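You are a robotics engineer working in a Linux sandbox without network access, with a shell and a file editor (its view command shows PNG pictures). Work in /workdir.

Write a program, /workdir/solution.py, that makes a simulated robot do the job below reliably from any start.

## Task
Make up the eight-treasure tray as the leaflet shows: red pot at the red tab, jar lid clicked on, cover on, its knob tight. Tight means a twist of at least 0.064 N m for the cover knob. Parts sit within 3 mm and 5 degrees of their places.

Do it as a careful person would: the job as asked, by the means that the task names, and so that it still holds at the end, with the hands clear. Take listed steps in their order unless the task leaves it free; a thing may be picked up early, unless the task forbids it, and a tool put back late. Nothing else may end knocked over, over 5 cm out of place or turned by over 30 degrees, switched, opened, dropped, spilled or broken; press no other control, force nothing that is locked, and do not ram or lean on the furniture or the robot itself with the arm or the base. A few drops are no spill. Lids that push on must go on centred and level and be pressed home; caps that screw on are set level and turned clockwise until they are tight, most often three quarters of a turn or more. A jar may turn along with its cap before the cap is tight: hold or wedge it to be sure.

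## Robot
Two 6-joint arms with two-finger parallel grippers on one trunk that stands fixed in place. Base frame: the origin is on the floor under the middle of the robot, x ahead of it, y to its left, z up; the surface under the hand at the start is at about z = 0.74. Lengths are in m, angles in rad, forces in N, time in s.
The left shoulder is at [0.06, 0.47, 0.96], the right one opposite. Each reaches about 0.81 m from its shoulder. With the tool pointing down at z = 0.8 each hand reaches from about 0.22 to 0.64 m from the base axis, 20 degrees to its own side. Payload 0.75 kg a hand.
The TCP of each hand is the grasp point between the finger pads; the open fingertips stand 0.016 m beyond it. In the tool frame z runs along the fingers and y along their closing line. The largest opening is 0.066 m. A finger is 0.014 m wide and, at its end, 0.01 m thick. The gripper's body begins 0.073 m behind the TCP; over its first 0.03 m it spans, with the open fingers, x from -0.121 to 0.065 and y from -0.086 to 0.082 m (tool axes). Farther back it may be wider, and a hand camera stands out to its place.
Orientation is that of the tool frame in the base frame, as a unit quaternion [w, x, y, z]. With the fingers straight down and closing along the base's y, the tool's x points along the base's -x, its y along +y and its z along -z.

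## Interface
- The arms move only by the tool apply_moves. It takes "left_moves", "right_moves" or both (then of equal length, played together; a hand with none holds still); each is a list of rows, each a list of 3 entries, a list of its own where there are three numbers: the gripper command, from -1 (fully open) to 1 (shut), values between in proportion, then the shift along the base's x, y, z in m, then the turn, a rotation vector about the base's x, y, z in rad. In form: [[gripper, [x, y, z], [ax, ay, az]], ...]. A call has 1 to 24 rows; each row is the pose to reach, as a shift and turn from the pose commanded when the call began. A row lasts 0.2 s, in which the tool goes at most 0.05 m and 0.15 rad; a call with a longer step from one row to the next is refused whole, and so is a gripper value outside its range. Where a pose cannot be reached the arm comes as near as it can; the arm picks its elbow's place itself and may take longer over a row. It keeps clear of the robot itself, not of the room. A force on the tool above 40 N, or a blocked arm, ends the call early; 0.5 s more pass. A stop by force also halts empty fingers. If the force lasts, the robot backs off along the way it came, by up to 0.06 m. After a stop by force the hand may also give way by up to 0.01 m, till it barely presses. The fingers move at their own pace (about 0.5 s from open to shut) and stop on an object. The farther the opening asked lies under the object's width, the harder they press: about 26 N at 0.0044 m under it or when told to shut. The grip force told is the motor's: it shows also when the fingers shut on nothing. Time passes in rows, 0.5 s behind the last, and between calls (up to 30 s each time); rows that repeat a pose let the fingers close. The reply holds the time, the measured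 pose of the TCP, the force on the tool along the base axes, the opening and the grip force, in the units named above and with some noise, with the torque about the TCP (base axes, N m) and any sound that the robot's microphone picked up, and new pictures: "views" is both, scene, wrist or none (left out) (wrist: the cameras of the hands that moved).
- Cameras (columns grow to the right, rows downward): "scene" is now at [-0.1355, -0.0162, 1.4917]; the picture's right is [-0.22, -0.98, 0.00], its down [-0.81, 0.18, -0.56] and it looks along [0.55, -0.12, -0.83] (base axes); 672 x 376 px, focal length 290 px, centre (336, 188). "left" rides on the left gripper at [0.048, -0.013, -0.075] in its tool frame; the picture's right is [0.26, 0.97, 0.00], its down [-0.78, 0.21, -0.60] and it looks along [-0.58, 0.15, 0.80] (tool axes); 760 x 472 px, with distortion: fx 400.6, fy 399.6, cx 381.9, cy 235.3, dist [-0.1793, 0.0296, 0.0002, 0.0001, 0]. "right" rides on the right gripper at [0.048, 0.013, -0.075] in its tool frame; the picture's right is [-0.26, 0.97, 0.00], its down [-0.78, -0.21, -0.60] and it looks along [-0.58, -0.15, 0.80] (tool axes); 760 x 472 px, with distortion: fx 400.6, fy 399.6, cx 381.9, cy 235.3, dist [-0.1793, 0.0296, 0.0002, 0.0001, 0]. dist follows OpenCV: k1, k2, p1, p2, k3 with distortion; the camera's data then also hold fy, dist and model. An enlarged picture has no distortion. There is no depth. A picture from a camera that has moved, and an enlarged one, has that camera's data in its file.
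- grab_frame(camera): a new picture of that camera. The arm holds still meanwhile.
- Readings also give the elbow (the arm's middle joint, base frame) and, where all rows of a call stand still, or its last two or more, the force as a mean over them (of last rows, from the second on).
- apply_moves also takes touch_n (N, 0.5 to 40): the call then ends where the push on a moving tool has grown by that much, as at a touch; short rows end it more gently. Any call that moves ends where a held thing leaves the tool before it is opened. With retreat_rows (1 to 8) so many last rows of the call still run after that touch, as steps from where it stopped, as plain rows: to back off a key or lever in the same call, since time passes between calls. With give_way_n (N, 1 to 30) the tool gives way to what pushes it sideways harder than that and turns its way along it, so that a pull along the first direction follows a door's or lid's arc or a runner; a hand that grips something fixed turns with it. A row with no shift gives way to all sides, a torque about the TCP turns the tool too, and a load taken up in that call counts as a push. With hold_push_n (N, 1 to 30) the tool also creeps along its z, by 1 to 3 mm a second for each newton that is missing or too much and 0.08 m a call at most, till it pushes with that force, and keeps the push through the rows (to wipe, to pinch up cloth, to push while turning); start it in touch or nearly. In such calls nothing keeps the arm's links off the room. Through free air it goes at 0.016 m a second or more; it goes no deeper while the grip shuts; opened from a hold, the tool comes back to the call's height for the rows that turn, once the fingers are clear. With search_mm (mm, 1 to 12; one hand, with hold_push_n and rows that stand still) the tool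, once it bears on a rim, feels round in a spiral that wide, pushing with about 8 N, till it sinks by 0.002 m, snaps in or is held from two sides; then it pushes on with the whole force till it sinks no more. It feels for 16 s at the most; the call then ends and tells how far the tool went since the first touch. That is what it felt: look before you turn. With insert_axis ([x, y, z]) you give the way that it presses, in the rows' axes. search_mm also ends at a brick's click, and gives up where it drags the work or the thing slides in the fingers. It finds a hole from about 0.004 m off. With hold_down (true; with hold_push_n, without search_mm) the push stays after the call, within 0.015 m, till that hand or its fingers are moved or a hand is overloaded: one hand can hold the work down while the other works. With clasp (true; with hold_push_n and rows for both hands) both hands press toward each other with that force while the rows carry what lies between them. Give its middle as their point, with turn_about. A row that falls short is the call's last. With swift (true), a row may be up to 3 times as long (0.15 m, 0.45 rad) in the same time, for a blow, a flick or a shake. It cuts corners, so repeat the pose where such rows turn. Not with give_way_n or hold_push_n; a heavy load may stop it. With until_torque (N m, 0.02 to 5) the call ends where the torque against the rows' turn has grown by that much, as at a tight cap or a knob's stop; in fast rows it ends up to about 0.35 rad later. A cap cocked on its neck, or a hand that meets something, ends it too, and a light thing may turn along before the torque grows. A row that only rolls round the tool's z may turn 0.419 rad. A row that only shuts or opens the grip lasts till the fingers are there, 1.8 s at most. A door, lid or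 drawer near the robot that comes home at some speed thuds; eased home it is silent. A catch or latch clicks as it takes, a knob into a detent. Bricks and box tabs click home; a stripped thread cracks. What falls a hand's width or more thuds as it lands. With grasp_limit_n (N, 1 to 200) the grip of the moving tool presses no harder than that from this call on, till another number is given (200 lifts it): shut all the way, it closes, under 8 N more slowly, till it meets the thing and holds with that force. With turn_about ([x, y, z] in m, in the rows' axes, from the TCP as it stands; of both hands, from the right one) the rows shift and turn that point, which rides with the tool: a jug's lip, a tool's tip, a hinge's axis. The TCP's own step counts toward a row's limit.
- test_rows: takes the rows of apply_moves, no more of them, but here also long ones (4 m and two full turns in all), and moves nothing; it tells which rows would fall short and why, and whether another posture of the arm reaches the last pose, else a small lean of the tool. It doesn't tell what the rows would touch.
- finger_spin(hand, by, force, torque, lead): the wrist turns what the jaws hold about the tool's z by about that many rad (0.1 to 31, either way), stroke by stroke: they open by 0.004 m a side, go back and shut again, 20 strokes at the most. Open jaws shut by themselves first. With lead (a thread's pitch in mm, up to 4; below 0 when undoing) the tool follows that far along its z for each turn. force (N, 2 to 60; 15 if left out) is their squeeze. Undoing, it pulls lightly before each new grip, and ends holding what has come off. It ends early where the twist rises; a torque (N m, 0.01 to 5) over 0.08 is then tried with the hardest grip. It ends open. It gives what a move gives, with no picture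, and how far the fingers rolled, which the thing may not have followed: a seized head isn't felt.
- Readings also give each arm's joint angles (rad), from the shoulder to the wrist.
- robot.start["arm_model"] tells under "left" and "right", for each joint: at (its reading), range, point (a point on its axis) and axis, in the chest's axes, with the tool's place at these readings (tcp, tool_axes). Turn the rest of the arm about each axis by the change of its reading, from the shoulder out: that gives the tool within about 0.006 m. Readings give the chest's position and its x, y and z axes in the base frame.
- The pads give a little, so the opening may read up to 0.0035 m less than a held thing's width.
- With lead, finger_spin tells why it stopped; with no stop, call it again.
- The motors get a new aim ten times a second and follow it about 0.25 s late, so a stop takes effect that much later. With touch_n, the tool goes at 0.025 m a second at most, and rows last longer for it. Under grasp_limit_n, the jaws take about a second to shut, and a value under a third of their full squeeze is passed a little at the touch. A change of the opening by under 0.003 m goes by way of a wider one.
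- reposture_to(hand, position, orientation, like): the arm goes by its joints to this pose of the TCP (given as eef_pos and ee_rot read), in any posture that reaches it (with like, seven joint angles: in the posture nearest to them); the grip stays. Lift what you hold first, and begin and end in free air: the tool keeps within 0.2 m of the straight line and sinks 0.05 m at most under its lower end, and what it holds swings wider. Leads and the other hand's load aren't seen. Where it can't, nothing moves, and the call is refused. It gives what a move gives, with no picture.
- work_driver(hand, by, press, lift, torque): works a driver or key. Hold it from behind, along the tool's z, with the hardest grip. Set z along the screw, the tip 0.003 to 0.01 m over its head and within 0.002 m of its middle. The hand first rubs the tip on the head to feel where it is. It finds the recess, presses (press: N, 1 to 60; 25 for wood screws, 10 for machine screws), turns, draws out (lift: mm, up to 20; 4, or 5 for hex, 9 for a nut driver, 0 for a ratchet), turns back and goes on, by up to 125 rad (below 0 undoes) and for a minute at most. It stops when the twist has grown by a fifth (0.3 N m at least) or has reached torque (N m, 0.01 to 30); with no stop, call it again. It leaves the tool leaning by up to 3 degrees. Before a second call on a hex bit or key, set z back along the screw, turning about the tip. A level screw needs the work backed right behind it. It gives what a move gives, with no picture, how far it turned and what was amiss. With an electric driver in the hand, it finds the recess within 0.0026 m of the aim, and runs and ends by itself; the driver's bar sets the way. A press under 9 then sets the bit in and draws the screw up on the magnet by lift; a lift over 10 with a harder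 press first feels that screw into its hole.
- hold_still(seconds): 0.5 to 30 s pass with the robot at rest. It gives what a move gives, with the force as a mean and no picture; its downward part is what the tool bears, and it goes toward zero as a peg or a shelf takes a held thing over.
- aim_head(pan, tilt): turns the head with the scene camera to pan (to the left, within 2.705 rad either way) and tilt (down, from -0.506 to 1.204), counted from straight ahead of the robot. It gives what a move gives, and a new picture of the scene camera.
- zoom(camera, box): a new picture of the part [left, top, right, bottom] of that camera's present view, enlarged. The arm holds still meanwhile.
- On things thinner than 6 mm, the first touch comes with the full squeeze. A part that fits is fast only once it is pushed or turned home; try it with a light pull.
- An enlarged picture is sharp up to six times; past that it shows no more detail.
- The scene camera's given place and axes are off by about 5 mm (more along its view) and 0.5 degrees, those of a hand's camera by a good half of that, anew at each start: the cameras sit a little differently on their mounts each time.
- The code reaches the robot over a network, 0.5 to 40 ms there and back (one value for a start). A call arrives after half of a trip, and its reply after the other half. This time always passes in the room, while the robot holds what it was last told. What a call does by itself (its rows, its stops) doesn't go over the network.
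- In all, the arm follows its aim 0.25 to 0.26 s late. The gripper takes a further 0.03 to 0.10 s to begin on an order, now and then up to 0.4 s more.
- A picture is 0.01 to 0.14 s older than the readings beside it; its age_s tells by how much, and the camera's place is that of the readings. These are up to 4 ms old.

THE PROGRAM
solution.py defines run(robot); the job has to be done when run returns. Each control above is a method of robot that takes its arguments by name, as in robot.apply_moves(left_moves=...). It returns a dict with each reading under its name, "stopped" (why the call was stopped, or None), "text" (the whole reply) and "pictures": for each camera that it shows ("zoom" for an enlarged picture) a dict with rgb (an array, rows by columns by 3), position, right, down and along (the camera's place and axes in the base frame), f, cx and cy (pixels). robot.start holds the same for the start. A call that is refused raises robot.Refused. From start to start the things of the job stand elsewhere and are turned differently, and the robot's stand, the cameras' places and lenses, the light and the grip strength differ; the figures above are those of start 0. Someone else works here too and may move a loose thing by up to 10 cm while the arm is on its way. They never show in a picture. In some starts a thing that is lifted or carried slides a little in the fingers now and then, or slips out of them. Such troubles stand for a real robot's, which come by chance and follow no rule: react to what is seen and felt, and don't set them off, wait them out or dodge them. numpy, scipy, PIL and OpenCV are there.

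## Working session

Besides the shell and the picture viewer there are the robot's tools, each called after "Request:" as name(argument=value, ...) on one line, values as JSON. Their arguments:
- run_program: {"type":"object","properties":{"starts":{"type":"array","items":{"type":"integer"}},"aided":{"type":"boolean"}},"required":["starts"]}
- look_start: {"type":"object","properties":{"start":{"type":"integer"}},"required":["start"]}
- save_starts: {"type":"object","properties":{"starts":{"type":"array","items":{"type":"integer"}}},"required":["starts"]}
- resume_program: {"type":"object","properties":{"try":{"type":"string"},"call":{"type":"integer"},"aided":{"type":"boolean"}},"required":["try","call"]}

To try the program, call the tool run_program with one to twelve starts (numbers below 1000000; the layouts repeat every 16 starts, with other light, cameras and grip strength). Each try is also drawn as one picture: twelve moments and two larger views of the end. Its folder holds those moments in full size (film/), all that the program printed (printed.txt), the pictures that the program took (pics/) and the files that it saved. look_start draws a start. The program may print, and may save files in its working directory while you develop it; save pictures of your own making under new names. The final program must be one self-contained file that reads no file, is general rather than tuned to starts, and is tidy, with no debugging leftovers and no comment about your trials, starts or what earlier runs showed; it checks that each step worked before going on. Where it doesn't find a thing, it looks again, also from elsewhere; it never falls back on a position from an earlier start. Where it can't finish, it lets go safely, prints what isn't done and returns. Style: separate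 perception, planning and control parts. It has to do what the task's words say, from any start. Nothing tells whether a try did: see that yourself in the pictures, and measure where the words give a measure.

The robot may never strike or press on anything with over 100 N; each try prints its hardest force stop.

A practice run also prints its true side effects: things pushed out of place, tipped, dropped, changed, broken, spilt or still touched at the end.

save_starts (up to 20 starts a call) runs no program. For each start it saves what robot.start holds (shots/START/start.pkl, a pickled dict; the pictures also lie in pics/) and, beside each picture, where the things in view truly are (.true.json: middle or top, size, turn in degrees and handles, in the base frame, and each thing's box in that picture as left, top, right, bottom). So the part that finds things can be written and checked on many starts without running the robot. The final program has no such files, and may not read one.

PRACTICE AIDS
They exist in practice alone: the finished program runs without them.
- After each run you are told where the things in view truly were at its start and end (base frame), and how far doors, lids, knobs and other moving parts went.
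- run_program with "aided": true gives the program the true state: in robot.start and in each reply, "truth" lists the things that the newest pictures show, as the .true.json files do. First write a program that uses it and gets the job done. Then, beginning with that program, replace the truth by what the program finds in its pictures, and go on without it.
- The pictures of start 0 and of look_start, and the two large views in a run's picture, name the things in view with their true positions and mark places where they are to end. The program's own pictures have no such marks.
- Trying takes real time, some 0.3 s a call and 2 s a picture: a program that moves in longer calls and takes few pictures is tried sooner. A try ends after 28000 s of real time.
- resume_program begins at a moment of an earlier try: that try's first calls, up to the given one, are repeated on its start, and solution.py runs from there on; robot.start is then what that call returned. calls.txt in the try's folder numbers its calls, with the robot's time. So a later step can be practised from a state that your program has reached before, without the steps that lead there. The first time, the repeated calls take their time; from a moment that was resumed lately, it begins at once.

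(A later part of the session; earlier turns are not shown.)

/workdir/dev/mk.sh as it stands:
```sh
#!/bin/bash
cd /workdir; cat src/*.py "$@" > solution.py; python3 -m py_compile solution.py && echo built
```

```bash
cd /workdir; cut -c1-250 runs/026_start76/dev.txt | head -70
```

```text
[163] take 
[163] reach orange pot left lean 0 [381.6 369.6  24.5] [-75.2  50.3 -17.7]
  look001 t=217 left corr [1.  0.9 0.6] [-0.1  0.1  0.2] sd [0.5 0.5 0.3] tra:310/371 red:240/270 tea:284/292 pur:220/220 yel:269/321 blu:111/342 pin:78/90 gre:108/109 cov:243/282 kno:41/47 AMISS ['orange pot'] 1.7s
  glance ['blue pot'] 0.8s
      blue pot est [298.8 -23.6   0. ] [0.  0.  3.2] true ([0.294, -0.017, 0.765], -87.0, 0, [0.74, 0.791])
PRINT 167 Planning anew: the blue pot has been moved.
[167] take 
[167] reach orange pot left lean 0 [381.6 369.6  24.5] [-75.2  50.3 -17.7]
  look002 t=223 left corr [ 0.  -0.3  0.2] [ 0.1 -0.  -0. ] sd [0.4 0.4 0.2] tra:306/365 red:230/260 tea:271/280 pur:234/234 yel:270/322 blu:328/329 pin:88/97 gre:108/109 cov:244/281 kno:39/44 AMISS ['orange pot'] 1.2s
  glance [] 0.6s
PRINT 171 Could not set the orange pot upright: the orange pot is not where it should be.
[171] get_clear 
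[179] survey 16.7s
      orange pot est [368.2 -29.1  20.5] [  26.   -26.8 -112.2] true ([0.358, -0.019, 0.774], 151.0, 38, [0.721, 0.827])
[179] take 
[179] reach orange pot left lean -20 [314.3 357.5   0. ] [  -0.   -0. -120.]
  look003 t=255 left corr [ 0.5 -0.   0.9] [-0.1 -0.1  0. ] sd [0.4 0.4 0.3] tra:197/214 red:141/141 tea:163/165 ora:173/189 pur:287/288 yel:122/142 blu:262/266 pin:69/86 gre:26/27 cov:417/508  0.9s
  glance [] 2.4s
  look004 t=260 left corr [ 0.1 -0.2  0.2] [0.1 0.  0.1] sd [0.4 0.4 0.2] tra:168/237 red:113/113 tea:86/89 ora:161/174 pur:268/276 yel:128/156 blu:226/230 pin:64/64 gre:33/33 cov:420/557  0.6s
    settle 4.4 -> [-0.4 -1.1  0.6 -4.8 -3.  -2.8] in 1
    settle 0.8 -> [-0.2  0.7  0.7 -2.6  0.2  1.5] in 0
  look005 t=265 left corr [-0.5 -0.4  0.2] [ 0.   0.1 -0.1] sd [0.6 0.5 0.3] tra:35/35 red:86/88 tea:59/60 ora:85/97 pur:64/77 blu:28/33 cov:220/245  0.4s
    take done gap 25.0 F [0.1, -2.6, 5.4] 
      orange pot est [377.6 -26.7  14.2] [  38.3  -25.1 -107.8] true ([0.359, -0.02, 0.774], 151.0, 39, [0.721, 0.827])
  look006 t=273 left corr [ 0.5  1.1 -1.1] [ 0.2 -0.  -0.2] sd [1.1 0.9 0.8] ora:104/109 gre:35/40 cov:88/89  0.2s
  glance [] 0.2s
[207] let_go 
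  look007 t=288 left corr [-0.4 -0.3 -0.4] [ 0.2 -0.3  0.2] sd [0.9 0.8 0.3] ora:149/150 gre:55/61 cov:142/167  0.2s
    let_go done gap 39.8 F [-0.6, 0.0, -2.6] rel [0.3 0.2 0. ] [0.  0.  0.3]
      orange pot est [314.3 357.1   0. ] [   0.     0.  -119.7] true ([0.31, 0.364, 0.765], 150.0, 0, [0.74, 0.791])
[211] take 
[211] reach orange pot left lean 20 [ 342.3 -105.5    0. ] [  0.   0. 120.]
  look008 t=293 left corr [0.3 0.3 0.2] [ 0.2  0.1 -0.2] sd [1.1 1.3 0.5] ora:90/101 cov:151/155  0.2s
  glance [] 0.1s
  look009 t=296 left corr [ 0.6 -0.1 -0.1] [ 0.  -0.1  0.1] sd [1.1 1.1 0.3] ora:89/90 cov:97/110  0.2s
    settle 1.5 -> [-1.   0.4  0.7 -0.8  0.6  1.3] in 1
    settle 0.7 -> [ 0.7 -0.2  0.5  2.7  0.9  1.4] in 0
  look010 t=299 left corr [-0.5  0.2  0.7] [-0. -0. -0.] sd [1.2 1.1 0.6] ora:60/61 cov:77/77  0.2s
    take done gap 11.2 F [1.0, 0.1, 3.0] 
      orange pot est [313.6 357.8   0.6] [   0.4    0.  -119.7] true ([0.309, 0.364, 0.766], 150.0, 0, [0.74, 0.791])
  look011 t=308 left corr [-0.4  0.1 -0.5] [-0.3  0.3  0.1] sd [0.6 0.7 0.4] tra:103/115 red:140/140 tea:147/151 ora:66/66 yel:34/46 pin:41/41 kno:42/43  0.4s
  glance [] 1.8s
[236] let_go 
  look012 t=325 left corr [-0.1  0.1 -0. ] [-0.  0.  0.] sd [0.7 0.8 0.3] tra:95/122 red:171/171 tea:95/100 ora:78/87 yel:94/136 kno:69/71  0.3s
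    let_go done gap 28.0 F [3.6, -6.0, -1.4] rel [ 0.2  0.2 -0. ] [ 0.  -0.  -0.5]
      orange pot est [ 342.  -105.5   -0. ] [  0.   -0.  119.5] true ([0.337, -0.1, 0.765], 30.0, 0, [0.74, 0.791])
[240] take 
[240] reach orange pot right lean 5 
  look013 t=336 right corr [1.4 0.5 0.3] [ 0.2 -0.3  0.2] sd [0.5 0.5 0.2] tra:170/181 red:67/68 tea:148/149 ora:158/158 pur:52/54 yel:34/75 blu:124/147 pin:49/87 kno:37/40  0.6s
  glance [] 0.6s
  look014 t=339 right corr [0.2 0.  0.1] [-0.   0.1 -0.1] sd [0.5 0.5 0.2] tra:150/162 red:67/68 tea:133/134 ora:132/144 pur:18/19 yel:26/38 blu:84/100 pin:24/24  0.7s
    settle 2.3 -> [-0.3 -0.3  0.6  2.2 -4.3  0.8] in 1
    settle 1.2 -> [0.4 0.4 0.7 2.9 0.2 5.1] in 1
  look015 t=344 right corr [ 0.2 -0.1 -0.1] [-0.1  0.   0.1] sd [0.6 0.6 0.3] tra:49/65 red:39/42 tea:107/111 ora:114/119 yel:12/14 blu:55/75 pin:17/17  0.3s
    take done gap 24.8 F [2.7, 4.1, -0.3] 
      orange pot est [ 342.7 -106.8    0.2] [ -0.3   0.2 119.7] true ([0.338, -0.101, 0.766], 30.0, 0, [0.74, 0.791])
  look016 t=351 right corr [-1.3 -0.2 -0.3] [-0.  -0.  -0.2] sd [0.6 0.6 0.2] tra:323/364 red:172/173 tea:189/192 ora:238/249 yel:232/304 cov:283/284 kno:71/73  0.7s
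[258] lower_in 
  look017 t=353 right corr [-0.  -0.2  0.6] [0.1 0.1 0. ] sd [0.5 0.5 0.3] tra:309/327 red:172/173 tea:205/214 ora:241/247 yel:226/276 cov:282/282 kno:46/49  0.8s
    settle 3.1 -> [-1.1 -0.5 -0.3  1.4 -0.6 -0. ] in 4
    lower_in done gap 24.8 F [0.0, 1.2, 2.7] h 0.3
      orange pot est [ 515.7 -100.6   38.2] [ 0.9 -0.  90.1] true ([0.514, -0.094, 0.772], 0.0, 0, [0.746, 0.797])
[267] let_go 
  look018 t=366 right corr [ 0.2  0.3 -0.5] [0.1 0.1 0. ] sd [0.5 0.5 0.2] tra:428/481 red:178/179 tea:238/239 ora:309/314 yel:224/275 cov:282/282 kno:49/50  0.8s
    let_go done gap 39.9 F [5.2, 5.4, -1.1] rel [-0.1 -0.1  0. ] [-0.  -0.  -0.2]
      orange pot est [ 517.8 -101.3    6. ] [ 0.   0.  89.8] true ([0.514, -0.094, 0.771], 0.0, 0, [0.746, 0.797])
PRINT 272 left ['put the purple pot in its place', 'put the yellow pot in its place']
```

```bash
cd /workdir && sed -i "s/^SPARED = .*/SPARED = {'seed jar', 'tray', 'jar lid'}/" dev/xd.py && rm -rf tmp/src_v6 && cp -r src tmp/src_v6 && dev/mk.sh dev/hooks.py dev/xd.py
```

```text
built
```

Request:
run_program(starts=[65,68,86,88,91,92], aided=true)

```text
start 65: the program ran to its end; ended at 1179 s after 829 calls; force stops 0; side effects: none; picture: runs/027_start65/film.png
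truly, at the start (base frame, m): lacquer tray middle [0.505, -0.025, 0.755], turned -90.0 degrees; red snack pot middle [0.315, -0.142, 0.765], turned -88.0 degrees; teal snack pot middle [0.448, -0.221, 0.765], turned 95.0 degrees; orange snack pot middle [0.325, 0.36, 0.765], turned 142.0 degrees; purple snack pot middle [0.324, 0.092, 0.765], turned -91.0 degrees; yellow snack pot middle [0.579, -0.244, 0.765], turned -73.0 degrees; blue snack pot middle [0.326, -0.016, 0.765], turned -96.0 degrees; pink snack pot middle [0.338, -0.274, 0.765], turned -91.0 degrees; green snack pot middle [0.321, 0.208, 0.765], turned -128.0 degrees; seed jar middle [0.378, -0.383, 0.763], turned 175.0 degrees; tray cover middle [0.521, 0.25, 0.767], turned -90.0 degrees; jar lid middle [0.495, -0.384, 0.746], turned 139.0 degrees; cover knob middle [0.704, -0.298, 0.753], turned -77.0 degrees; side board middle [0.47, -0.57, 0.795], turned -90.0 degrees; label rail middle [0.428, -0.57, 0.771], turned -90.0 degrees; side board middle [0.512, -0.57, 0.795], turned -90.0 degrees
truly, at the end (base frame, m): lacquer tray middle [0.49, -0.043, 0.755], turned -90.0 degrees; red snack pot middle [0.429, -0.043, 0.771], turned -90.0 degrees; teal snack pot middle [0.449, -0.092, 0.771], turned -45.0 degrees; orange snack pot middle [0.499, -0.113, 0.771], turned 0.0 degrees; purple snack pot middle [0.549, -0.093, 0.771], turned 45.0 degrees; yellow snack pot middle [0.57, -0.042, 0.771], turned 90.0 degrees; blue snack pot middle [0.549, 0.007, 0.771], turned 135.0 degrees; pink snack pot middle [0.499, 0.028, 0.771], turned -180.0 degrees; green snack pot middle [0.449, 0.007, 0.771], turned -135.0 degrees; seed jar middle [0.5, -0.043, 0.769], turned 144.0 degrees; tray cover middle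 [0.499, -0.042, 0.789], turned 0.0 degrees; jar lid middle [0.5, -0.043, 0.792], turned -98.0 degrees; cover knob middle [0.613, -0.145, 0.753], turned -59.0 degrees; express label middle [0.437, 0.58, 0.815], turned -90.0 degrees; cone shelf middle [0.331, -0.57, 0.757], turned -90.0 degrees; shelf rest middle [0.331, -0.57, 0.747], turned -90.0 degrees
truly, parts that move: gift box right inner wall turns from 90 (shut) to 0 (open) degrees: 0 at the start, 0 to 0 on the way, 0 at the end; gift box right wall top turns from 90 (shut) to 0 (open) degrees: 0 at the start, 0 to 0 on the way, 0 at the end
Could not put the red pot in its place: the right arm was stopped: dropped on purpose.
Could not put the teal pot in its place: the right arm was stopped: dropped on purpose.
Could not put the orange pot in its place: the left arm was stopped: dropped on purpose.
Could not put the purple pot in its place: the right arm was stopped: dropped on purpose.
Could not put the yellow pot in its place: the right arm was stopped: dropped on purpose.
Could not put the blue pot in its place: the right arm was stopped: dropped on purpose.
Could not put the pink pot in its place: the right arm was stopped: dropped on purpose.
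Could not put the green pot in its place: the left arm was stopped: dropped on purpose.
Could not put the green pot in its place: the right arm was stopped: stopped in row 2 (right hand): the held thing left the tool; the commanded pose is now the measured one.
Could not put the cover in its place: the left arm was stopped: dropped on purpose.
Could not put the cover knob in its place: the right arm was stopped: dropped on purpose.
Could not set the cover knob upright: no way found to pick up the cover knob.
Could not set the cover knob upright: no way found to pick up the cover knob.
Could not set the cover knob upright: no way found to pick up the cover knob.
Could not set the cover knob upright: no way found to pick up the cover knob.
Could not set the cover knob upright: no way found to pick up the cover knob.
Could not set the cover knob upright: no way found to pick up the cover knob.
Could not set the cover knob upright: no way found to pick up the cover knob.
Could not set the cover knob upright: no way found to pick up the cover knob.
Could not set the cover knob upright: no way found to pick up the cover knob.
Could not set the cover knob upright: no way found to pick up the cover knob.
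Not done: set the cover knob upright; put the cover knob in its place; tighten the cover knob.

start 68: the program ran to its end; ended at 177 s after 150 calls; force stops 0; side effects: none; picture: runs/027_start68/film.png
truly, at the start (base frame, m): lacquer tray middle [0.605, 0.075, 0.755], turned -90.0 degrees; red snack pot middle [0.395, -0.039, 0.765], turned 25.0 degrees; teal snack pot middle [0.558, -0.129, 0.765], turned -73.0 degrees; orange snack pot middle [0.42, 0.423, 0.765], turned -171.0 degrees; purple snack pot middle [0.419, 0.195, 0.765], turned -94.0 degrees; yellow snack pot middle [0.681, -0.153, 0.765], turned -71.0 degrees; blue snack pot middle [0.424, 0.078, 0.765], turned -99.0 degrees; pink snack pot middle [0.393, -0.232, 0.765], turned 21.0 degrees; green snack pot middle [0.429, 0.304, 0.765], turned -92.0 degrees; seed jar middle [0.498, -0.238, 0.763], turned -157.0 degrees; tray cover middle [0.613, 0.336, 0.767], turned -91.0 degrees; jar lid middle [0.615, -0.275, 0.746], turned -89.0 degrees; cover knob middle [0.708, -0.261, 0.753], turned 36.0 degrees; toothpick pot middle [0.426, -0.83, 0.769], turned -90.0 degrees; yellow sample cone middle [0.437, -0.985, 0.806], turned -90.0 degrees; cone carrier middle [0.551, -0.985, 0.783], turned -90.0 degrees
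truly, at the end (base frame, m): lacquer tray middle [0.562, 0.089, 0.755], turned -90.0 degrees; red snack pot middle [0.395, -0.039, 0.765], turned 25.0 degrees; teal snack pot middle [0.558, -0.129, 0.765], turned -73.0 degrees; orange snack pot middle [0.42, 0.423, 0.765], turned -171.0 degrees; purple snack pot middle [0.419, 0.195, 0.765], turned -94.0 degrees; yellow snack pot middle [0.681, -0.153, 0.765], turned -71.0 degrees; blue snack pot middle [0.405, 0.039, 0.765], turned -102.0 degrees; pink snack pot middle [0.393, -0.232, 0.765], turned 21.0 degrees; green snack pot middle [0.429, 0.304, 0.765], turned -92.0 degrees; seed jar middle [0.571, 0.089, 0.769], turned -119.0 degrees; tray cover middle [0.613, 0.336, 0.767], turned -91.0 degrees; jar lid middle [0.615, -0.275, 0.746], turned -89.0 degrees; cover knob middle [0.708, -0.261, 0.753], turned 36.0 degrees; cone shelf middle [0.431, -0.47, 0.757], turned -90.0 degrees; shelf rest middle [0.431, -0.47, 0.747], turned -90.0 degrees; express label middle [0.537, 0.68, 0.815], turned -90.0 degrees
truly, parts that move: gift box right inner wall turns from 90 (shut) to 0 (open) degrees: 0 at the start, 0 to 0 on the way, 0 at the end
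Planning anew: the blue pot has been moved.
Could not put the jar lid in its place: no way found to bring the jar lid to its place.
Could not put the jar lid in its place: no way found to bring the jar lid to its place.
Could not put the jar lid in its place: no way found to bring the jar lid to its place.
Could not put the jar lid in its place: no way found to bring the jar lid to its place.
Could not put the jar lid in its place: no way found to bring the jar lid to its place.
Could not put the jar lid in its place: no way found to bring the jar lid to its place.
Could not put the jar lid in its place: no way found to bring the jar lid to its place.
Could not put the jar lid in its place: no way found to bring the jar lid to its place.
Could not put the jar lid in its place: no way found to bring the jar lid to its place.
Could not put the jar lid in its place: no way found to bring the jar lid to its place.
Not done: put the jar lid in its place; click the jar lid on; put the red pot in its place; put the teal pot in its place; put the orange pot in its place; put the purple pot in its place; put the yellow pot in its place; put the blue pot in its place; put the pink pot in its place; put the green pot in its place; put the cover in its place; put the cover knob in its place; tighten the cover knob.

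start 86: the program ran to its end; ended at 1613 s after 1110 calls; force stops 0; side effects: none; picture: runs/027_start86/film.png
truly, at the start (base frame, m): lacquer tray middle [0.505, 0.025, 0.755], turned -90.0 degrees; red snack pot middle [0.319, -0.077, 0.765], turned -90.0 degrees; teal snack pot middle [0.475, -0.199, 0.765], turned -129.0 degrees; orange snack pot middle [0.319, 0.414, 0.765], turned -117.0 degrees; purple snack pot middle [0.326, 0.148, 0.765], turned -95.0 degrees; yellow snack pot middle [0.591, -0.165, 0.765], turned -93.0 degrees; blue snack pot middle [0.316, 0.032, 0.765], turned -89.0 degrees; pink snack pot middle [0.349, -0.189, 0.765], turned -156.0 degrees; green snack pot middle [0.323, 0.294, 0.765], turned -91.0 degrees; seed jar middle [0.376, -0.326, 0.763], turned -72.0 degrees; tray cover middle [0.521, 0.3, 0.767], turned -90.0 degrees; jar lid middle [0.499, -0.317, 0.746], turned 94.0 degrees; cover knob middle [0.568, -0.277, 0.753], turned -57.0 degrees; side board middle [0.47, -0.52, 0.795], turned -90.0 degrees; label rail middle [0.428, -0.52, 0.771], turned -90.0 degrees; cone shelf middle [0.331, -0.52, 0.757], turned -90.0 degrees
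truly, at the end (base frame, m): lacquer tray middle [0.48, 0.057, 0.755], turned -90.0 degrees; red snack pot middle [0.418, 0.058, 0.771], turned -90.0 degrees; teal snack pot middle [0.438, 0.008, 0.771], turned -45.0 degrees; orange snack pot middle [0.489, -0.014, 0.771], turned 0.0 degrees; purple snack pot middle [0.539, 0.007, 0.771], turned 45.0 degrees; yellow snack pot middle [0.56, 0.055, 0.771], turned 90.0 degrees; blue snack pot middle [0.539, 0.106, 0.771], turned 135.0 degrees; pink snack pot middle [0.489, 0.127, 0.771], turned 180.0 degrees; green snack pot middle [0.439, 0.106, 0.771], turned -135.0 degrees; seed jar middle [0.488, 0.057, 0.769], turned 64.0 degrees; tray cover middle [0.488, 0.057, 0.789], turned -47.0 degrees; jar lid middle [0.488, 0.057, 0.793], turned -113.0 degrees; cover knob middle [0.488, 0.057, 0.82], turned 11.0 degrees; express label middle [0.437, 0.63, 0.815], turned -90.0 degrees; cone shelf middle [0.331, -0.52, 0.757], turned -90.0 degrees; shelf rest middle [0.331, -0.52, 0.747], turned -90.0 degrees
truly, parts that move: gift box right inner wall turns from 90 (shut) to 0 (open) degrees: 0 at the start, 0 to 0 on the way, 0 at the end
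Could not put the red pot in its place: the left arm was stopped: dropped on purpose.
Could not put the teal pot in its place: the right arm was stopped: dropped on purpose.
Could not put the orange pot in its place: the left arm was stopped: stopped in row 4 (left hand): the held thing left the tool; the commanded pose is now the measured one.
Could not put the orange pot in its place: the left arm was stopped: dropped on purpose.
Could not put the purple pot in its place: the left arm was stopped: dropped on purpose.
Could not put the yellow pot in its place: the right arm was stopped: dropped on purpose.
Could not put the blue pot in its place: the left arm was stopped: dropped on purpose.
Could not put the pink pot in its place: the left arm was stopped: dropped on purpose.
Could not put the green pot in its place: the left arm was stopped: dropped on purpose.
Could not put the green pot in its place: the left arm was stopped: stopped in row 1 (left hand): the held thing left the tool; the commanded pose is now the measured one.
Could not put the cover in its place: the left arm was stopped: dropped on purpose.
Could not put the cover knob in its place: the right arm was stopped: dropped on purpose.
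The tray is made up and its knob is tight.

start 88: the program ran to its end; ended at 1027 s after 801 calls; force stops 0; side effects: none; picture: runs/027_start88/film.png
truly, at the start (base frame, m): lacquer tray middle [0.505, -0.025, 0.755], turned -90.0 degrees; red snack pot middle [0.331, -0.127, 0.765], turned -87.0 degrees; teal snack pot middle [0.454, -0.219, 0.765], turned -104.0 degrees; orange snack pot middle [0.329, 0.319, 0.765], turned 93.0 degrees; purple snack pot middle [0.33, 0.096, 0.765], turned -92.0 degrees; yellow snack pot middle [0.566, -0.231, 0.765], turned -92.0 degrees; blue snack pot middle [0.324, -0.023, 0.765], turned -93.0 degrees; pink snack pot middle [0.318, -0.255, 0.765], turned -74.0 degrees; green snack pot middle [0.315, 0.208, 0.765], turned -95.0 degrees; seed jar middle [0.309, -0.355, 0.763], turned -93.0 degrees; tray cover middle [0.516, 0.236, 0.767], turned -91.0 degrees; jar lid middle [0.438, -0.352, 0.746], turned 48.0 degrees; cover knob middle [0.558, -0.325, 0.753], turned 142.0 degrees; leaflet middle [0.748, -0.005, 0.873], turned -90.0 degrees
truly, at the end (base frame, m): lacquer tray middle [0.505, -0.024, 0.755], turned -90.0 degrees; red snack pot middle [0.444, -0.024, 0.771], turned -90.0 degrees; teal snack pot middle [0.464, -0.073, 0.771], turned -45.0 degrees; orange snack pot middle [0.514, -0.094, 0.771], turned 0.0 degrees; purple snack pot middle [0.564, -0.074, 0.771], turned 45.0 degrees; yellow snack pot middle [0.585, -0.024, 0.771], turned 90.0 degrees; blue snack pot middle [0.564, 0.025, 0.771], turned 135.0 degrees; pink snack pot middle [0.515, 0.047, 0.771], turned -180.0 degrees; green snack pot middle [0.464, 0.026, 0.771], turned -135.0 degrees; seed jar middle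 [0.514, -0.024, 0.769], turned 46.0 degrees; tray cover middle [0.533, 0.03, 0.8], turned -57.0 degrees; jar lid middle [0.514, -0.024, 0.792], turned -70.0 degrees; cover knob middle [0.558, -0.325, 0.753], turned 142.0 degrees; express label middle [0.437, 0.58, 0.815], turned -90.0 degrees; cone shelf middle [0.331, -0.57, 0.757], turned -90.0 degrees; shelf rest middle [0.331, -0.57, 0.747], turned -90.0 degrees
truly, parts that move: gift box right inner wall turns from 90 (shut) to 0 (open) degrees: 0 at the start, 0 to 0 on the way, 0 at the end; gift box right wall top turns from 90 (shut) to 0 (open) degrees: 0 at the start, 0 to 0 on the way, 0 at the end
Could not put the red pot in its place: the right arm was stopped: dropped on purpose.
Could not put the teal pot in its place: the right arm was stopped: dropped on purpose.
Could not put the orange pot in its place: the left arm was stopped: dropped on purpose.
Planning anew: the orange pot has been moved.
Could not put the purple pot in its place: the right arm was stopped: dropped on purpose.
Could not put the yellow pot in its place: the right arm was stopped: dropped on purpose.
Could not put the blue pot in its place: the right arm was stopped: dropped on purpose.
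Could not put the pink pot in its place: the right arm was stopped: dropped on purpose.
Could not put the green pot in its place: the left arm was stopped: dropped on purpose.
Could not put the cover in its place: the left arm was stopped: dropped on purpose.
Could not set the cover upright: no way found to pick up the cover.
Could not set the cover upright: no way found to pick up the cover.
Could not set the cover upright: no way found to pick up the cover.
Could not set the cover upright: no way found to pick up the cover.
Could not set the cover upright: no way found to pick up the cover.
Could not set the cover upright: no way found to pick up the cover.
Could not set the cover upright: no way found to pick up the cover.
Could not set the cover upright: no way found to pick up the cover.
Could not set the cover upright: no way found to pick up the cover.
Could not set the cover upright: no way found to pick up the cover.
Not done: set the cover upright; put the cover in its place; put the cover knob in its place; tighten the cover knob.

start 91: the program ran to its end; ended at 949 s after 741 calls; force stops 0; side effects: none; picture: runs/027_start91/film.png
truly, at the start (base frame, m): lacquer tray middle [0.505, -0.125, 0.755], turned -90.0 degrees; red snack pot middle [0.324, -0.223, 0.765], turned -95.0 degrees; teal snack pot middle [0.441, -0.349, 0.765], turned -72.0 degrees; orange snack pot middle [0.33, 0.246, 0.765], turned -161.0 degrees; purple snack pot middle [0.32, 0.005, 0.765], turned -90.0 degrees; yellow snack pot middle [0.565, -0.331, 0.765], turned -75.0 degrees; blue snack pot middle [0.322, -0.114, 0.765], turned -95.0 degrees; pink snack pot middle [0.326, -0.375, 0.765], turned -94.0 degrees; green snack pot middle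 [0.324, 0.121, 0.765], turned -85.0 degrees; seed jar middle [0.334, -0.48, 0.763], turned -111.0 degrees; tray cover middle [0.521, 0.15, 0.767], turned -90.0 degrees; jar lid middle [0.463, -0.478, 0.746], turned -164.0 degrees; cover knob middle [0.588, -0.463, 0.753], turned -97.0 degrees; cone shelf middle [0.331, -0.67, 0.757], turned -90.0 degrees; label rail middle [0.428, -0.67, 0.771], turned -90.0 degrees; side board middle [0.47, -0.67, 0.795], turned -90.0 degrees
truly, at the end (base frame, m): lacquer tray middle [0.505, -0.125, 0.755], turned -90.0 degrees; red snack pot middle [0.442, -0.125, 0.771], turned -90.0 degrees; teal snack pot middle [0.464, -0.174, 0.771], turned -45.0 degrees; orange snack pot middle [0.514, -0.195, 0.771], turned 0.0 degrees; purple snack pot middle [0.564, -0.174, 0.771], turned 45.0 degrees; yellow snack pot middle [0.583, -0.125, 0.771], turned 89.0 degrees; blue snack pot middle [0.563, -0.074, 0.771], turned 135.0 degrees; pink snack pot middle [0.514, -0.054, 0.771], turned -180.0 degrees; green snack pot middle [0.464, -0.075, 0.771], turned -135.0 degrees; seed jar middle [0.512, -0.125, 0.769], turned -106.0 degrees; tray cover middle [0.523, -0.086, 0.798], turned -49.0 degrees; jar lid middle [0.512, -0.125, 0.792], turned -161.0 degrees; cover knob middle [0.588, -0.463, 0.753], turned -97.0 degrees; express label middle [0.437, 0.48, 0.815], turned -90.0 degrees; gift box right wall top middle [0.314, 0.575, 0.741], turned to 0.0 degrees (shut 90.0, open 0.0); gift box right inner wall middle [0.314, 0.536, 0.741], turned to 0.0 degrees (shut 90.0, open 0.0)
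truly, parts that move: gift box right wall top turns from 90 (shut) to 0 (open) degrees: 0 at the start, 0 to 0 on the way, 0 at the end; gift box right inner wall turns from 90 (shut) to 0 (open) degrees: 0 at the start, 0 to 0 on the way, 0 at the end
Planning anew: the teal pot has been moved.
Could not put the red pot in its place: the right arm was stopped: dropped on purpose.
Planning anew: the teal pot is turned another way than it seemed.
Could not put the teal pot in its place: the right arm was stopped: dropped on purpose.
Could not put the orange pot in its place: the left arm was stopped: dropped on purpose.
Could not put the purple pot in its place: the right arm was stopped: dropped on purpose.
Could not put the yellow pot in its place: the right arm was stopped: dropped on purpose.
Could not put the blue pot in its place: the right arm was stopped: dropped on purpose.
Could not put the pink pot in its place: the right arm was stopped: dropped on purpose.
Could not put the green pot in its place: the right arm was stopped: dropped on purpose.
Planning anew: the green pot is turned another way than it seemed.
Could not put the cover in its place: the left arm was stopped: dropped on purpose.
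Could not set the cover upright: no way found to pick up the cover.
Could not set the cover upright: no way found to pick up the cover.
Could not set the cover upright: no way found to pick up the cover.
Could not set the cover upright: no way found to pick up the cover.
Could not set the cover upright: no way found to pick up the cover.
Could not set the cover upright: no way found to pick up the cover.
Could not set the cover upright: no way found to pick up the cover.
Could not set the cover upright: no way found to pick up the cover.
Could not set the cover upright: no way found to pick up the cover.
Could not set the cover upright: no way found to pick up the cover.
Not done: set the cover upright; put the cover in its place; put the cover knob in its place; tighten the cover knob.

start 92: the program ran to its end; ended at 199 s after 158 calls; force stops 0; side effects: pot red is still touched; picture: runs/027_start92/film.png
truly, at the start (base frame, m): lacquer tray middle [0.505, -0.025, 0.755], turned -90.0 degrees; red snack pot middle [0.331, -0.127, 0.765], turned -87.0 degrees; teal snack pot middle [0.437, -0.242, 0.765], turned -83.0 degrees; orange snack pot middle [0.324, 0.392, 0.765], turned -110.0 degrees; purple snack pot middle [0.323, 0.095, 0.765], turned -89.0 degrees; yellow snack pot middle [0.541, -0.267, 0.765], turned -98.0 degrees; blue snack pot middle [0.325, -0.016, 0.765], turned -85.0 degrees; pink snack pot middle [0.333, -0.261, 0.765], turned -90.0 degrees; green snack pot middle [0.31, 0.232, 0.765], turned -97.0 degrees; seed jar middle [0.37, -0.368, 0.763], turned 44.0 degrees; tray cover middle [0.513, 0.244, 0.767], turned -89.0 degrees; jar lid middle [0.471, -0.373, 0.746], turned 164.0 degrees; cover knob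 middle [0.588, -0.369, 0.753], turned -40.0 degrees
truly, at the end (base frame, m): lacquer tray middle [0.486, -0.059, 0.755], turned -89.0 degrees; teal snack pot middle [0.437, -0.242, 0.765], turned -83.0 degrees; orange snack pot middle [0.324, 0.392, 0.765], turned -110.0 degrees; purple snack pot middle [0.323, 0.095, 0.765], turned -89.0 degrees; yellow snack pot middle [0.541, -0.267, 0.765], turned -98.0 degrees; blue snack pot middle [0.324, -0.015, 0.765], turned -88.0 degrees; pink snack pot middle [0.333, -0.261, 0.765], turned -90.0 degrees; green snack pot middle [0.31, 0.232, 0.765], turned -97.0 degrees; seed jar middle [0.494, -0.059, 0.769], turned -8.0 degrees; tray cover middle [0.513, 0.244, 0.767], turned -89.0 degrees; jar lid middle [0.494, -0.059, 0.793], turned 121.0 degrees; cover knob middle [0.588, -0.369, 0.753], turned -40.0 degrees; express label middle [0.437, 0.58, 0.815], turned -90.0 degrees; cone shelf middle [0.331, -0.57, 0.757], turned -90.0 degrees; shelf rest middle [0.331, -0.57, 0.747], turned -90.0 degrees; label rail middle [0.428, -0.57, 0.771], turned -90.0 degrees
truly, parts that move: gift box right inner wall turns from 90 (shut) to 0 (open) degrees: 0 at the start, 0 to 0 on the way, 0 at the end; gift box right wall top turns from 90 (shut) to 0 (open) degrees: 0 at the start, 0 to 0 on the way, 0 at the end
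Could not put the red pot in its place: the right arm was stopped: dropped on purpose.
Could not set the red pot upright: no way found to pick up the red pot.
Could not set the red pot upright: no way found to pick up the red pot.
Could not set the red pot upright: no way found to pick up the red pot.
Could not set the red pot upright: no way found to pick up the red pot.
Could not set the red pot upright: no way found to pick up the red pot.
Could not set the red pot upright: no way found to pick up the red pot.
Could not set the red pot upright: no way found to pick up the red pot.
Could not set the red pot upright: no way found to pick up the red pot.
Could not set the red pot upright: no way found to pick up the red pot.
Could not set the red pot upright: no way found to pick up the red pot.
Not done: set the red pot upright; put the red pot in its place; put the teal pot in its place; put the orange pot in its place; put the purple pot in its place; put the yellow pot in its place; put the blue pot in its place; put the pink pot in its place; put the green pot in its place; put the cover in its place; put the cover knob in its place; tighten the cover knob.
```

```bash
cd /workdir; cut -c1-230 runs/027_start68/dev.txt | grep -v settle | head -44; for s in 65 88 91 92; do echo == $s; grep -B3 -m1 "no way found" runs/027_start$s/dev.txt | cut -c1-230; grep DROP runs/027_start$s/dev.txt | tail -1; done
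```

```text
[9] survey 5.4s
  look001 t=15 left corr [13.  -9.4 -0.6] [-3.8  2.8  5.6] sd [1.6 3.9 1.6] tra:274/279 AMISS ['red pot', 'orange pot', 'purple pot', 'blue pot', 'green pot', 'cover'] 0.8s
  look002 t=23 right corr [19.5 -7.   0. ] [-2.7 -1.7  1.6] sd [0.7 1.1 0.7] red:62/112 tea:219/220 yel:214/215 pin:180/183 jar:103/154 lid:48/48 kno:84/87 AMISS ['blue pot'] 0.7s
[14] take 
[14] reach blue pot left lean -0 [423.5  24.3   0. ] [  -0.   -0. -150.]
  look003 t=34 left corr [ 3.3 -0.5  4.5] [-0.3  0.5  0.1] sd [0.5 0.6 0.2] tra:192/208 red:100/131 pur:131/169 blu:125/141 gre:96/105 cov:82/88  0.7s
  glance [] 0.5s
  look004 t=37 left corr [ 0.3  0.5 -0.1] [ 0.  -0.  -0.1] sd [0.5 0.5 0.3] tra:128/151 red:56/73 pur:154/172 gre:15/15 cov:30/30 AMISS ['blue pot'] 0.4s
  glance ['blue pot'] 0.6s
      blue pot est [423.6  30.7   0. ] [  0.    0.  -11.6] true ([0.405, 0.039, 0.765], -102.0, 0, [0.74, 0.791])
PRINT 21 Planning anew: the blue pot has been moved.
[21] take 
[21] reach tray left lean 10 [589.4  78.2   0. ] [  -0.    -0.  -179.9]
  look005 t=45 left corr [ 1.4 -0.   0.1] [-0.2  0.2 -0.1] sd [0.9 0.8 0.3] tra:155/211 tea:213/213 blu:118/126 jar:55/103 lid:44/45  0.6s
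  glance [] 0.3s
  look006 t=47 left corr [0.4 0.2 0.5] [-0.1  0.  -0.1] sd [0.8 0.7 0.2] tra:101/158 tea:180/186 blu:66/73 jar:55/120 lid:34/35  0.6s
  look007 t=51 left corr [0.3 0.2 0.2] [0.2 0.1 0. ] sd [0.8 0.8 0.4] tra:48/66 tea:52/55 blu:36/42  1.4s
    take done gap 8.8 F [-2.5, 1.8, 5.1] 
      tray est [632.1  66.8  -0.2] [  1.4  -1.1 179.9] true ([0.605, 0.075, 0.755], -90.0, 0, [0.74, 0.771])
[34] let_go 
  look008 t=64 left corr [-0.2  0.2 -0.1] [-0.  -0.1 -0.1] sd [0.8 0.7 0.4] tra:159/222 red:19/21 tea:139/142 blu:66/66 pin:25/25 jar:80/162 lid:16/16  0.6s
    let_go done gap 25.0 F [3.9, -3.5, -0.5] rel [-0.6 -2.2  0. ] [ 0.  -0.  -0.3]
      tray est [590.   80.4   0. ] [  0.    0.  179.8] true ([0.562, 0.089, 0.755], -90.0, 0, [0.74, 0.771])
[38] take 
[38] reach seed jar right lean -0 [ 430. -140.    0.] [ 0.  0. 45.]
  look009 t=74 right corr [ 2.6  2.5 -0.6] [-0.2 -0.1  0.5] sd [0.7 0.8 0.6] red:19/26 tea:100/101 yel:212/222 jar:119/153 lid:29/29 kno:85/86  0.3s
  glance [] 0.3s
  look010 t=76 right corr [ 0.2 -0.2  0.2] [-0.1  0.1 -0.1] sd [0.6 0.7 0.6] tea:72/75 yel:212/225 jar:106/151 lid:30/30 kno:85/88  0.3s
  look011 t=83 right corr [ 0.5 -0.   0. ] [ 0.  -0.1  0. ] sd [0.7 0.7 0.7] tea:48/49 yel:83/90 jar:97/121 lid:20/20 kno:44/46  0.2s
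    take done gap 55.0 F [-0.6, -0.9, 2.7] 
      seed jar est [ 516.7 -246.6   -1.3] [-0.1 -0.1 -2.4] true ([0.498, -0.238, 0.764], -157.0, 0, [0.74, 0.787])
  look012 t=88 right corr [-1.7 -3.2  0.1] [-0.1  0.3 -0.1] sd [0.7 0.6 0.6] tra:204/247 red:36/37 tea:94/95 pur:126/129 yel:29/32 blu:92/97 jar:70/121  1.0s
  glance [] 0.6s
[66] let_go 
  look013 t=104 right corr [ 0.1 -0.2  0. ] [-0. -0.  0.] sd [0.6 0.5 0.4] tra:259/307 red:142/142 tea:75/75 pur:209/218 yel:32/38 blu:122/131 gre:43/49 cov:34/34 jar:127/153  0.4s
    let_go done gap 65.8 F [2.9, 3.3, -0.5] rel [ 0.2 -0.7 -0. ] [ 0.  -0.   3.1]
      seed jar est [ 430.7 -140.4   -0. ] [ 0.  -0.  48.1] true ([0.413, -0.132, 0.763], -109.0, 0, [0.74, 0.787])
[70] take 
[70] reach seed jar left lean 35 
  look014 t=116 left corr [-1.6  2.1 -1.9] [-0.  -0.1  0. ] sd [0.6 0.7 0.2] tra:46/58 red:99/103 tea:78/81 pin:75/102 jar:114/151 lid:50/50 kno:86/88  0.6s
  glance [] 0.3s
  look015 t=120 left corr [-0.5 -0.3  0.6] [-0.1  0.1 -0. ] sd [0.7 0.6 0.4] red:20/25 tea:66/68 pin:51/61 jar:106/132 lid:50/50 kno:86/88  0.2s
  look016 t=127 left corr [ 0.2 -0.2 -0.5] [-0.1 -0.1 -0.1] sd [0.8 0.6 0.4] tra:0/11 red:33/48 tea:26/27 pin:11/12 jar:112/135 lid:47/47 kno:67/76  0.5s
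    take done gap 54.8 F [2.7, -5.6, 0.7] 
== 65
[777] get_clear 
[785] survey 5.7s
      cover knob est [402.3 -27.3  17. ] [ 117.9   30.1 -106. ] true ([0.613, -0.145, 0.753], -59.0, 0, [0.74, 0.766])
PRINT 785 Could not set the cover knob upright: no way found to pick up the cover knob.
DROP cover knob row 8 of 15 at [549.6 -74.2  96.9] [ 0.1 -0.1 24.9] ['snap', 'thud']
== 88
[748] get_clear 
[757] survey 15.5s
      cover est [528.5  27.5  32.9] [-13.   10.2  31.8] true ([0.533, 0.03, 0.8], -57.0, 16, [0.729, 0.872])
PRINT 757 Could not set the cover upright: no way found to pick up the cover.
DROP cover row 12 of 18 at [521.4  -4.8  80.4] [ 0.2 -0.1 40.6] ['snap']
== 91
[688] get_clear 
[697] survey 20.3s
      cover est [520.  -93.8  31.5] [-14.2   4.3  -4.9] true ([0.523, -0.086, 0.798], -49.0, 15, [0.731, 0.865])
PRINT 697 Could not set the cover upright: no way found to pick up the cover.
DROP cover row 13 of 19 at [ 525.8 -115.8   96.8] [-0.7 -0.5 44.1] ['thud', 'thud']
== 92
[106] get_clear 
[114] survey 14.5s
      red pot est [ 543.5 -463.1   82.2] [ -77.4 -145.6   -0.7] true ([0.1, -0.064, 0.172], 58.0, 138, [0.119, 0.224])
PRINT 114 Could not set the red pot upright: no way found to pick up the red pot.
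DROP red pot row 3 of 8 at [404.5 -66.6  76.6] [-0.2 -0.   1.3] ['snap', 'thud']
```

```bash
cd /workdir; wc -l src/*.py; ls dev; ls runs | tail -20; cat dev/mk.sh
```

```text
   125 src/00_head.py
    67 src/05_chain.py
   113 src/10_shapes.py
    95 src/15_models.py
   337 src/20_vision.py
   142 src/22_things.py
   177 src/24_search.py
    50 src/26_calibration.py
   220 src/28_eyes.py
   355 src/30_planner.py
   142 src/40_arm.py
   312 src/50_skills.py
   141 src/60_job.py
  2276 total
base.py
base2.py
e2.py
e3.py
e4.py
ed.py
f1.py
f2.py
f3.py
f4.py
g1.py
g10.py
g11.py
g12.py
g13.py
g2.py
g3.py
g4.py
g5.py
g6.py
g7.py
g8.py
g9.py
geo.py
geo2.py
h1.py
h2.py
h3.py
hooks.py
k1.py
kin.py
la.py
la2.py
lk.py
m1.py
m2.py
mk.sh
mont.py
mt.py
mt2.py
p1.py
p2.py
q1.py
q2.py
q3.py
q4.py
q5.py
q6.py
q7.py
res.py
rl.py
rp.py
s1.py
s2.py
s3.py
s4.py
sf.py
sf2.py
st.py
sv.py
t1.py
tr.py
w1.py
w2.py
x1.py
x2.py
x3.py
x4.py
x5.py
x6.py
x7.py
x8.py
x9.py
xd.py
xr.py
023_start48
023_start50
023_start51
023_start53
023_start55
023_start57
024_start55
025_start70
025_start72
025_start74
025_start76
025_start77
025_start78
026_start76
027_start65
027_start68
027_start86
027_start88
027_start91
027_start92
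#!/bin/bash
cd /workdir; cat src/*.py "$@" > solution.py; python3 -m py_compile solution.py && echo built
```

```bash
cd /workdir; cat src/60_job.py
```

```text
# ======================================================================================================
# The job
# ======================================================================================================

Step = collections.namedtuple("Step", "words done action")


class Job:
    """Works through the leaflet's steps. After a trouble it clears the hands, looks over the table afresh and goes on
    with the first step that is not done."""

    MOST_TRIES = 10

    def __init__(self, robot):
        self.link, self.kit = Link(robot), Kit()
        self.arms = [Arm(self.link, side) for side in ("left", "right")]
        self.eyes = Eyes(self.link, self.kit)
        self.planner = Planner(self.kit, self.arms, self.eyes)
        self.hands = Hands(self.kit, self.arms, self.eyes, self.planner)
        self.tray_shifted, self.tray_settled = np.zeros(3), None
        self.ready = self.knob_tight = False

    def tray_in_reach(self):
        """Whether the tray still stands where it was found to be within reach, or has no wall left to be shifted by."""
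        if all(pot.placed for pot in self.kit.pots):
            return True
        return self.tray_settled is not None and length(self.kit.tray.pose[:3, 3] - self.tray_settled) < 0.02

    def steps(self):
        kit = self.kit
        yield Step("look over the table", self.ready, self.get_ready)
        yield Step("find the tray", kit.tray.pose is not None, functools.partial(self.search, kit.tray))
        for thing in kit.found():
            yield Step(f"set the {thing.name} upright", not thing.askew, functools.partial(self.set_upright, thing))
        yield Step("bring the tray within reach", kit.tray.pose is not None and self.tray_in_reach(), self.shift_tray)
        for thing in kit.sequence:
            yield Step(f"find the {thing.name}", thing.pose is not None, functools.partial(self.search, thing))
            yield Step(f"put the {thing.name} in its place", thing.placed, functools.partial(self.bring, thing))
            if thing is kit.lid:
                yield Step("click the jar lid on", "snap" in self.link.sounds, self.click_lid)
        yield Step("tighten the cover knob", self.knob_tight, self.tighten_knob)
        yield Step("take the hands away", self.hands.working is None, self.hands.park)

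    def steps_left(self):
        return [step for step in self.steps() if not step.done]

    def work(self):
        tries = collections.Counter()
        while self.steps_left():
            step = self.steps_left()[0]
            tries[step.words] += 1
            if tries[step.words] > self.MOST_TRIES:
                break
            try:
                step.action()
            except Changed as news:
                print(f"Planning anew: {news}.")
                if any(arm.load for arm in self.arms):
                    self.recover()
            except Trouble as trouble:
                print(f"Could not {step.words}: {trouble}.")
                self.recover()

    def recover(self):
        for attempt in range(6):
            try:
                if attempt >= 3:
                    self.hands.unload()
                self.hands.get_clear()
                if self.ready:
                    self.eyes.survey()
                return
            except Trouble as trouble:
                print(f"Could not clear the hands: {trouble}.")

    def get_ready(self):
        """Takes the arms out of the head's view, finds the things, and lets each arm learn where it is."""
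        for arm in self.arms:
            arm.swing_to(arm.rest)
        for arm in self.arms:
            self.hands.learn_mount(arm)
        self.eyes.aim_head(0, 0.9)
        self.eyes.survey()
        if not self.kit.found():
            raise Trouble("nothing of the job is to be seen")
        self.planner.mark_bench()
        middle = np.mean([thing.pose[1, 3] for thing in self.kit.found()])
        for arm in self.arms:
            self.hands.look_over(arm, 0.36, middle / 2 + 0.16 * arm.sign)
        self.ready = True

    def search(self, thing):
        """Looks for a thing again with the head, and then with each hand from several places."""
        self.hands.park()
        self.eyes.survey()
        for arm, x, y in itertools.product(self.arms, (0.3, 0.42), (0.08, 0.24, 0.4)):
            if thing.pose is None:
                self.hands.look_over(arm, x, y * arm.sign)
                self.eyes.find([thing], self.eyes.last_views)
        if thing.pose is None:
            raise Trouble("it is nowhere to be seen")

    def set_upright(self, thing):
        self.hands.move_to_spot(self.planner.righting(thing))

    def shift_tray(self):
        """Shifts the tray a little where that makes its places easier to reach; what is in its way is moved first."""
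        tray = self.kit.tray
        shift, in_way = self.planner.tray_shift(self.tray_shifted)
        for thing in in_way:
            self.hands.move_to_spot(self.planner.route(thing, shifted(self.kit.place_of(thing), shift), self.planner.swept(shift)))
        if shift.any():
            self.hands.drag_tray(self.planner.drag(shift))
        self.tray_shifted, self.tray_settled = self.tray_shifted + shift, tray.pose[:3, 3]

    def bring(self, thing):
        """Brings a thing to its place, or to a spot from which it can be brought there."""
        leg = self.planner.route(thing, self.kit.place_of(thing))
        if leg.spot is None:
            self.hands.move_into_tray(leg)
        else:
            self.hands.move_to_spot(leg)

    def click_lid(self):
        self.hands.press_lid(self.planner.press(self.kit.lid))

    def tighten_knob(self):
        self.hands.screw_on(*self.planner.strokes(self.kit.knob))
        self.knob_tight = True


def run(robot):
    job = Job(robot)
    job.work()
    if job.steps_left():
        job.recover()
        print("Not done: " + "; ".join(step.words for step in job.steps_left()) + ".")
    else:
        print("The tray is made up and its knob is tight.")
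```

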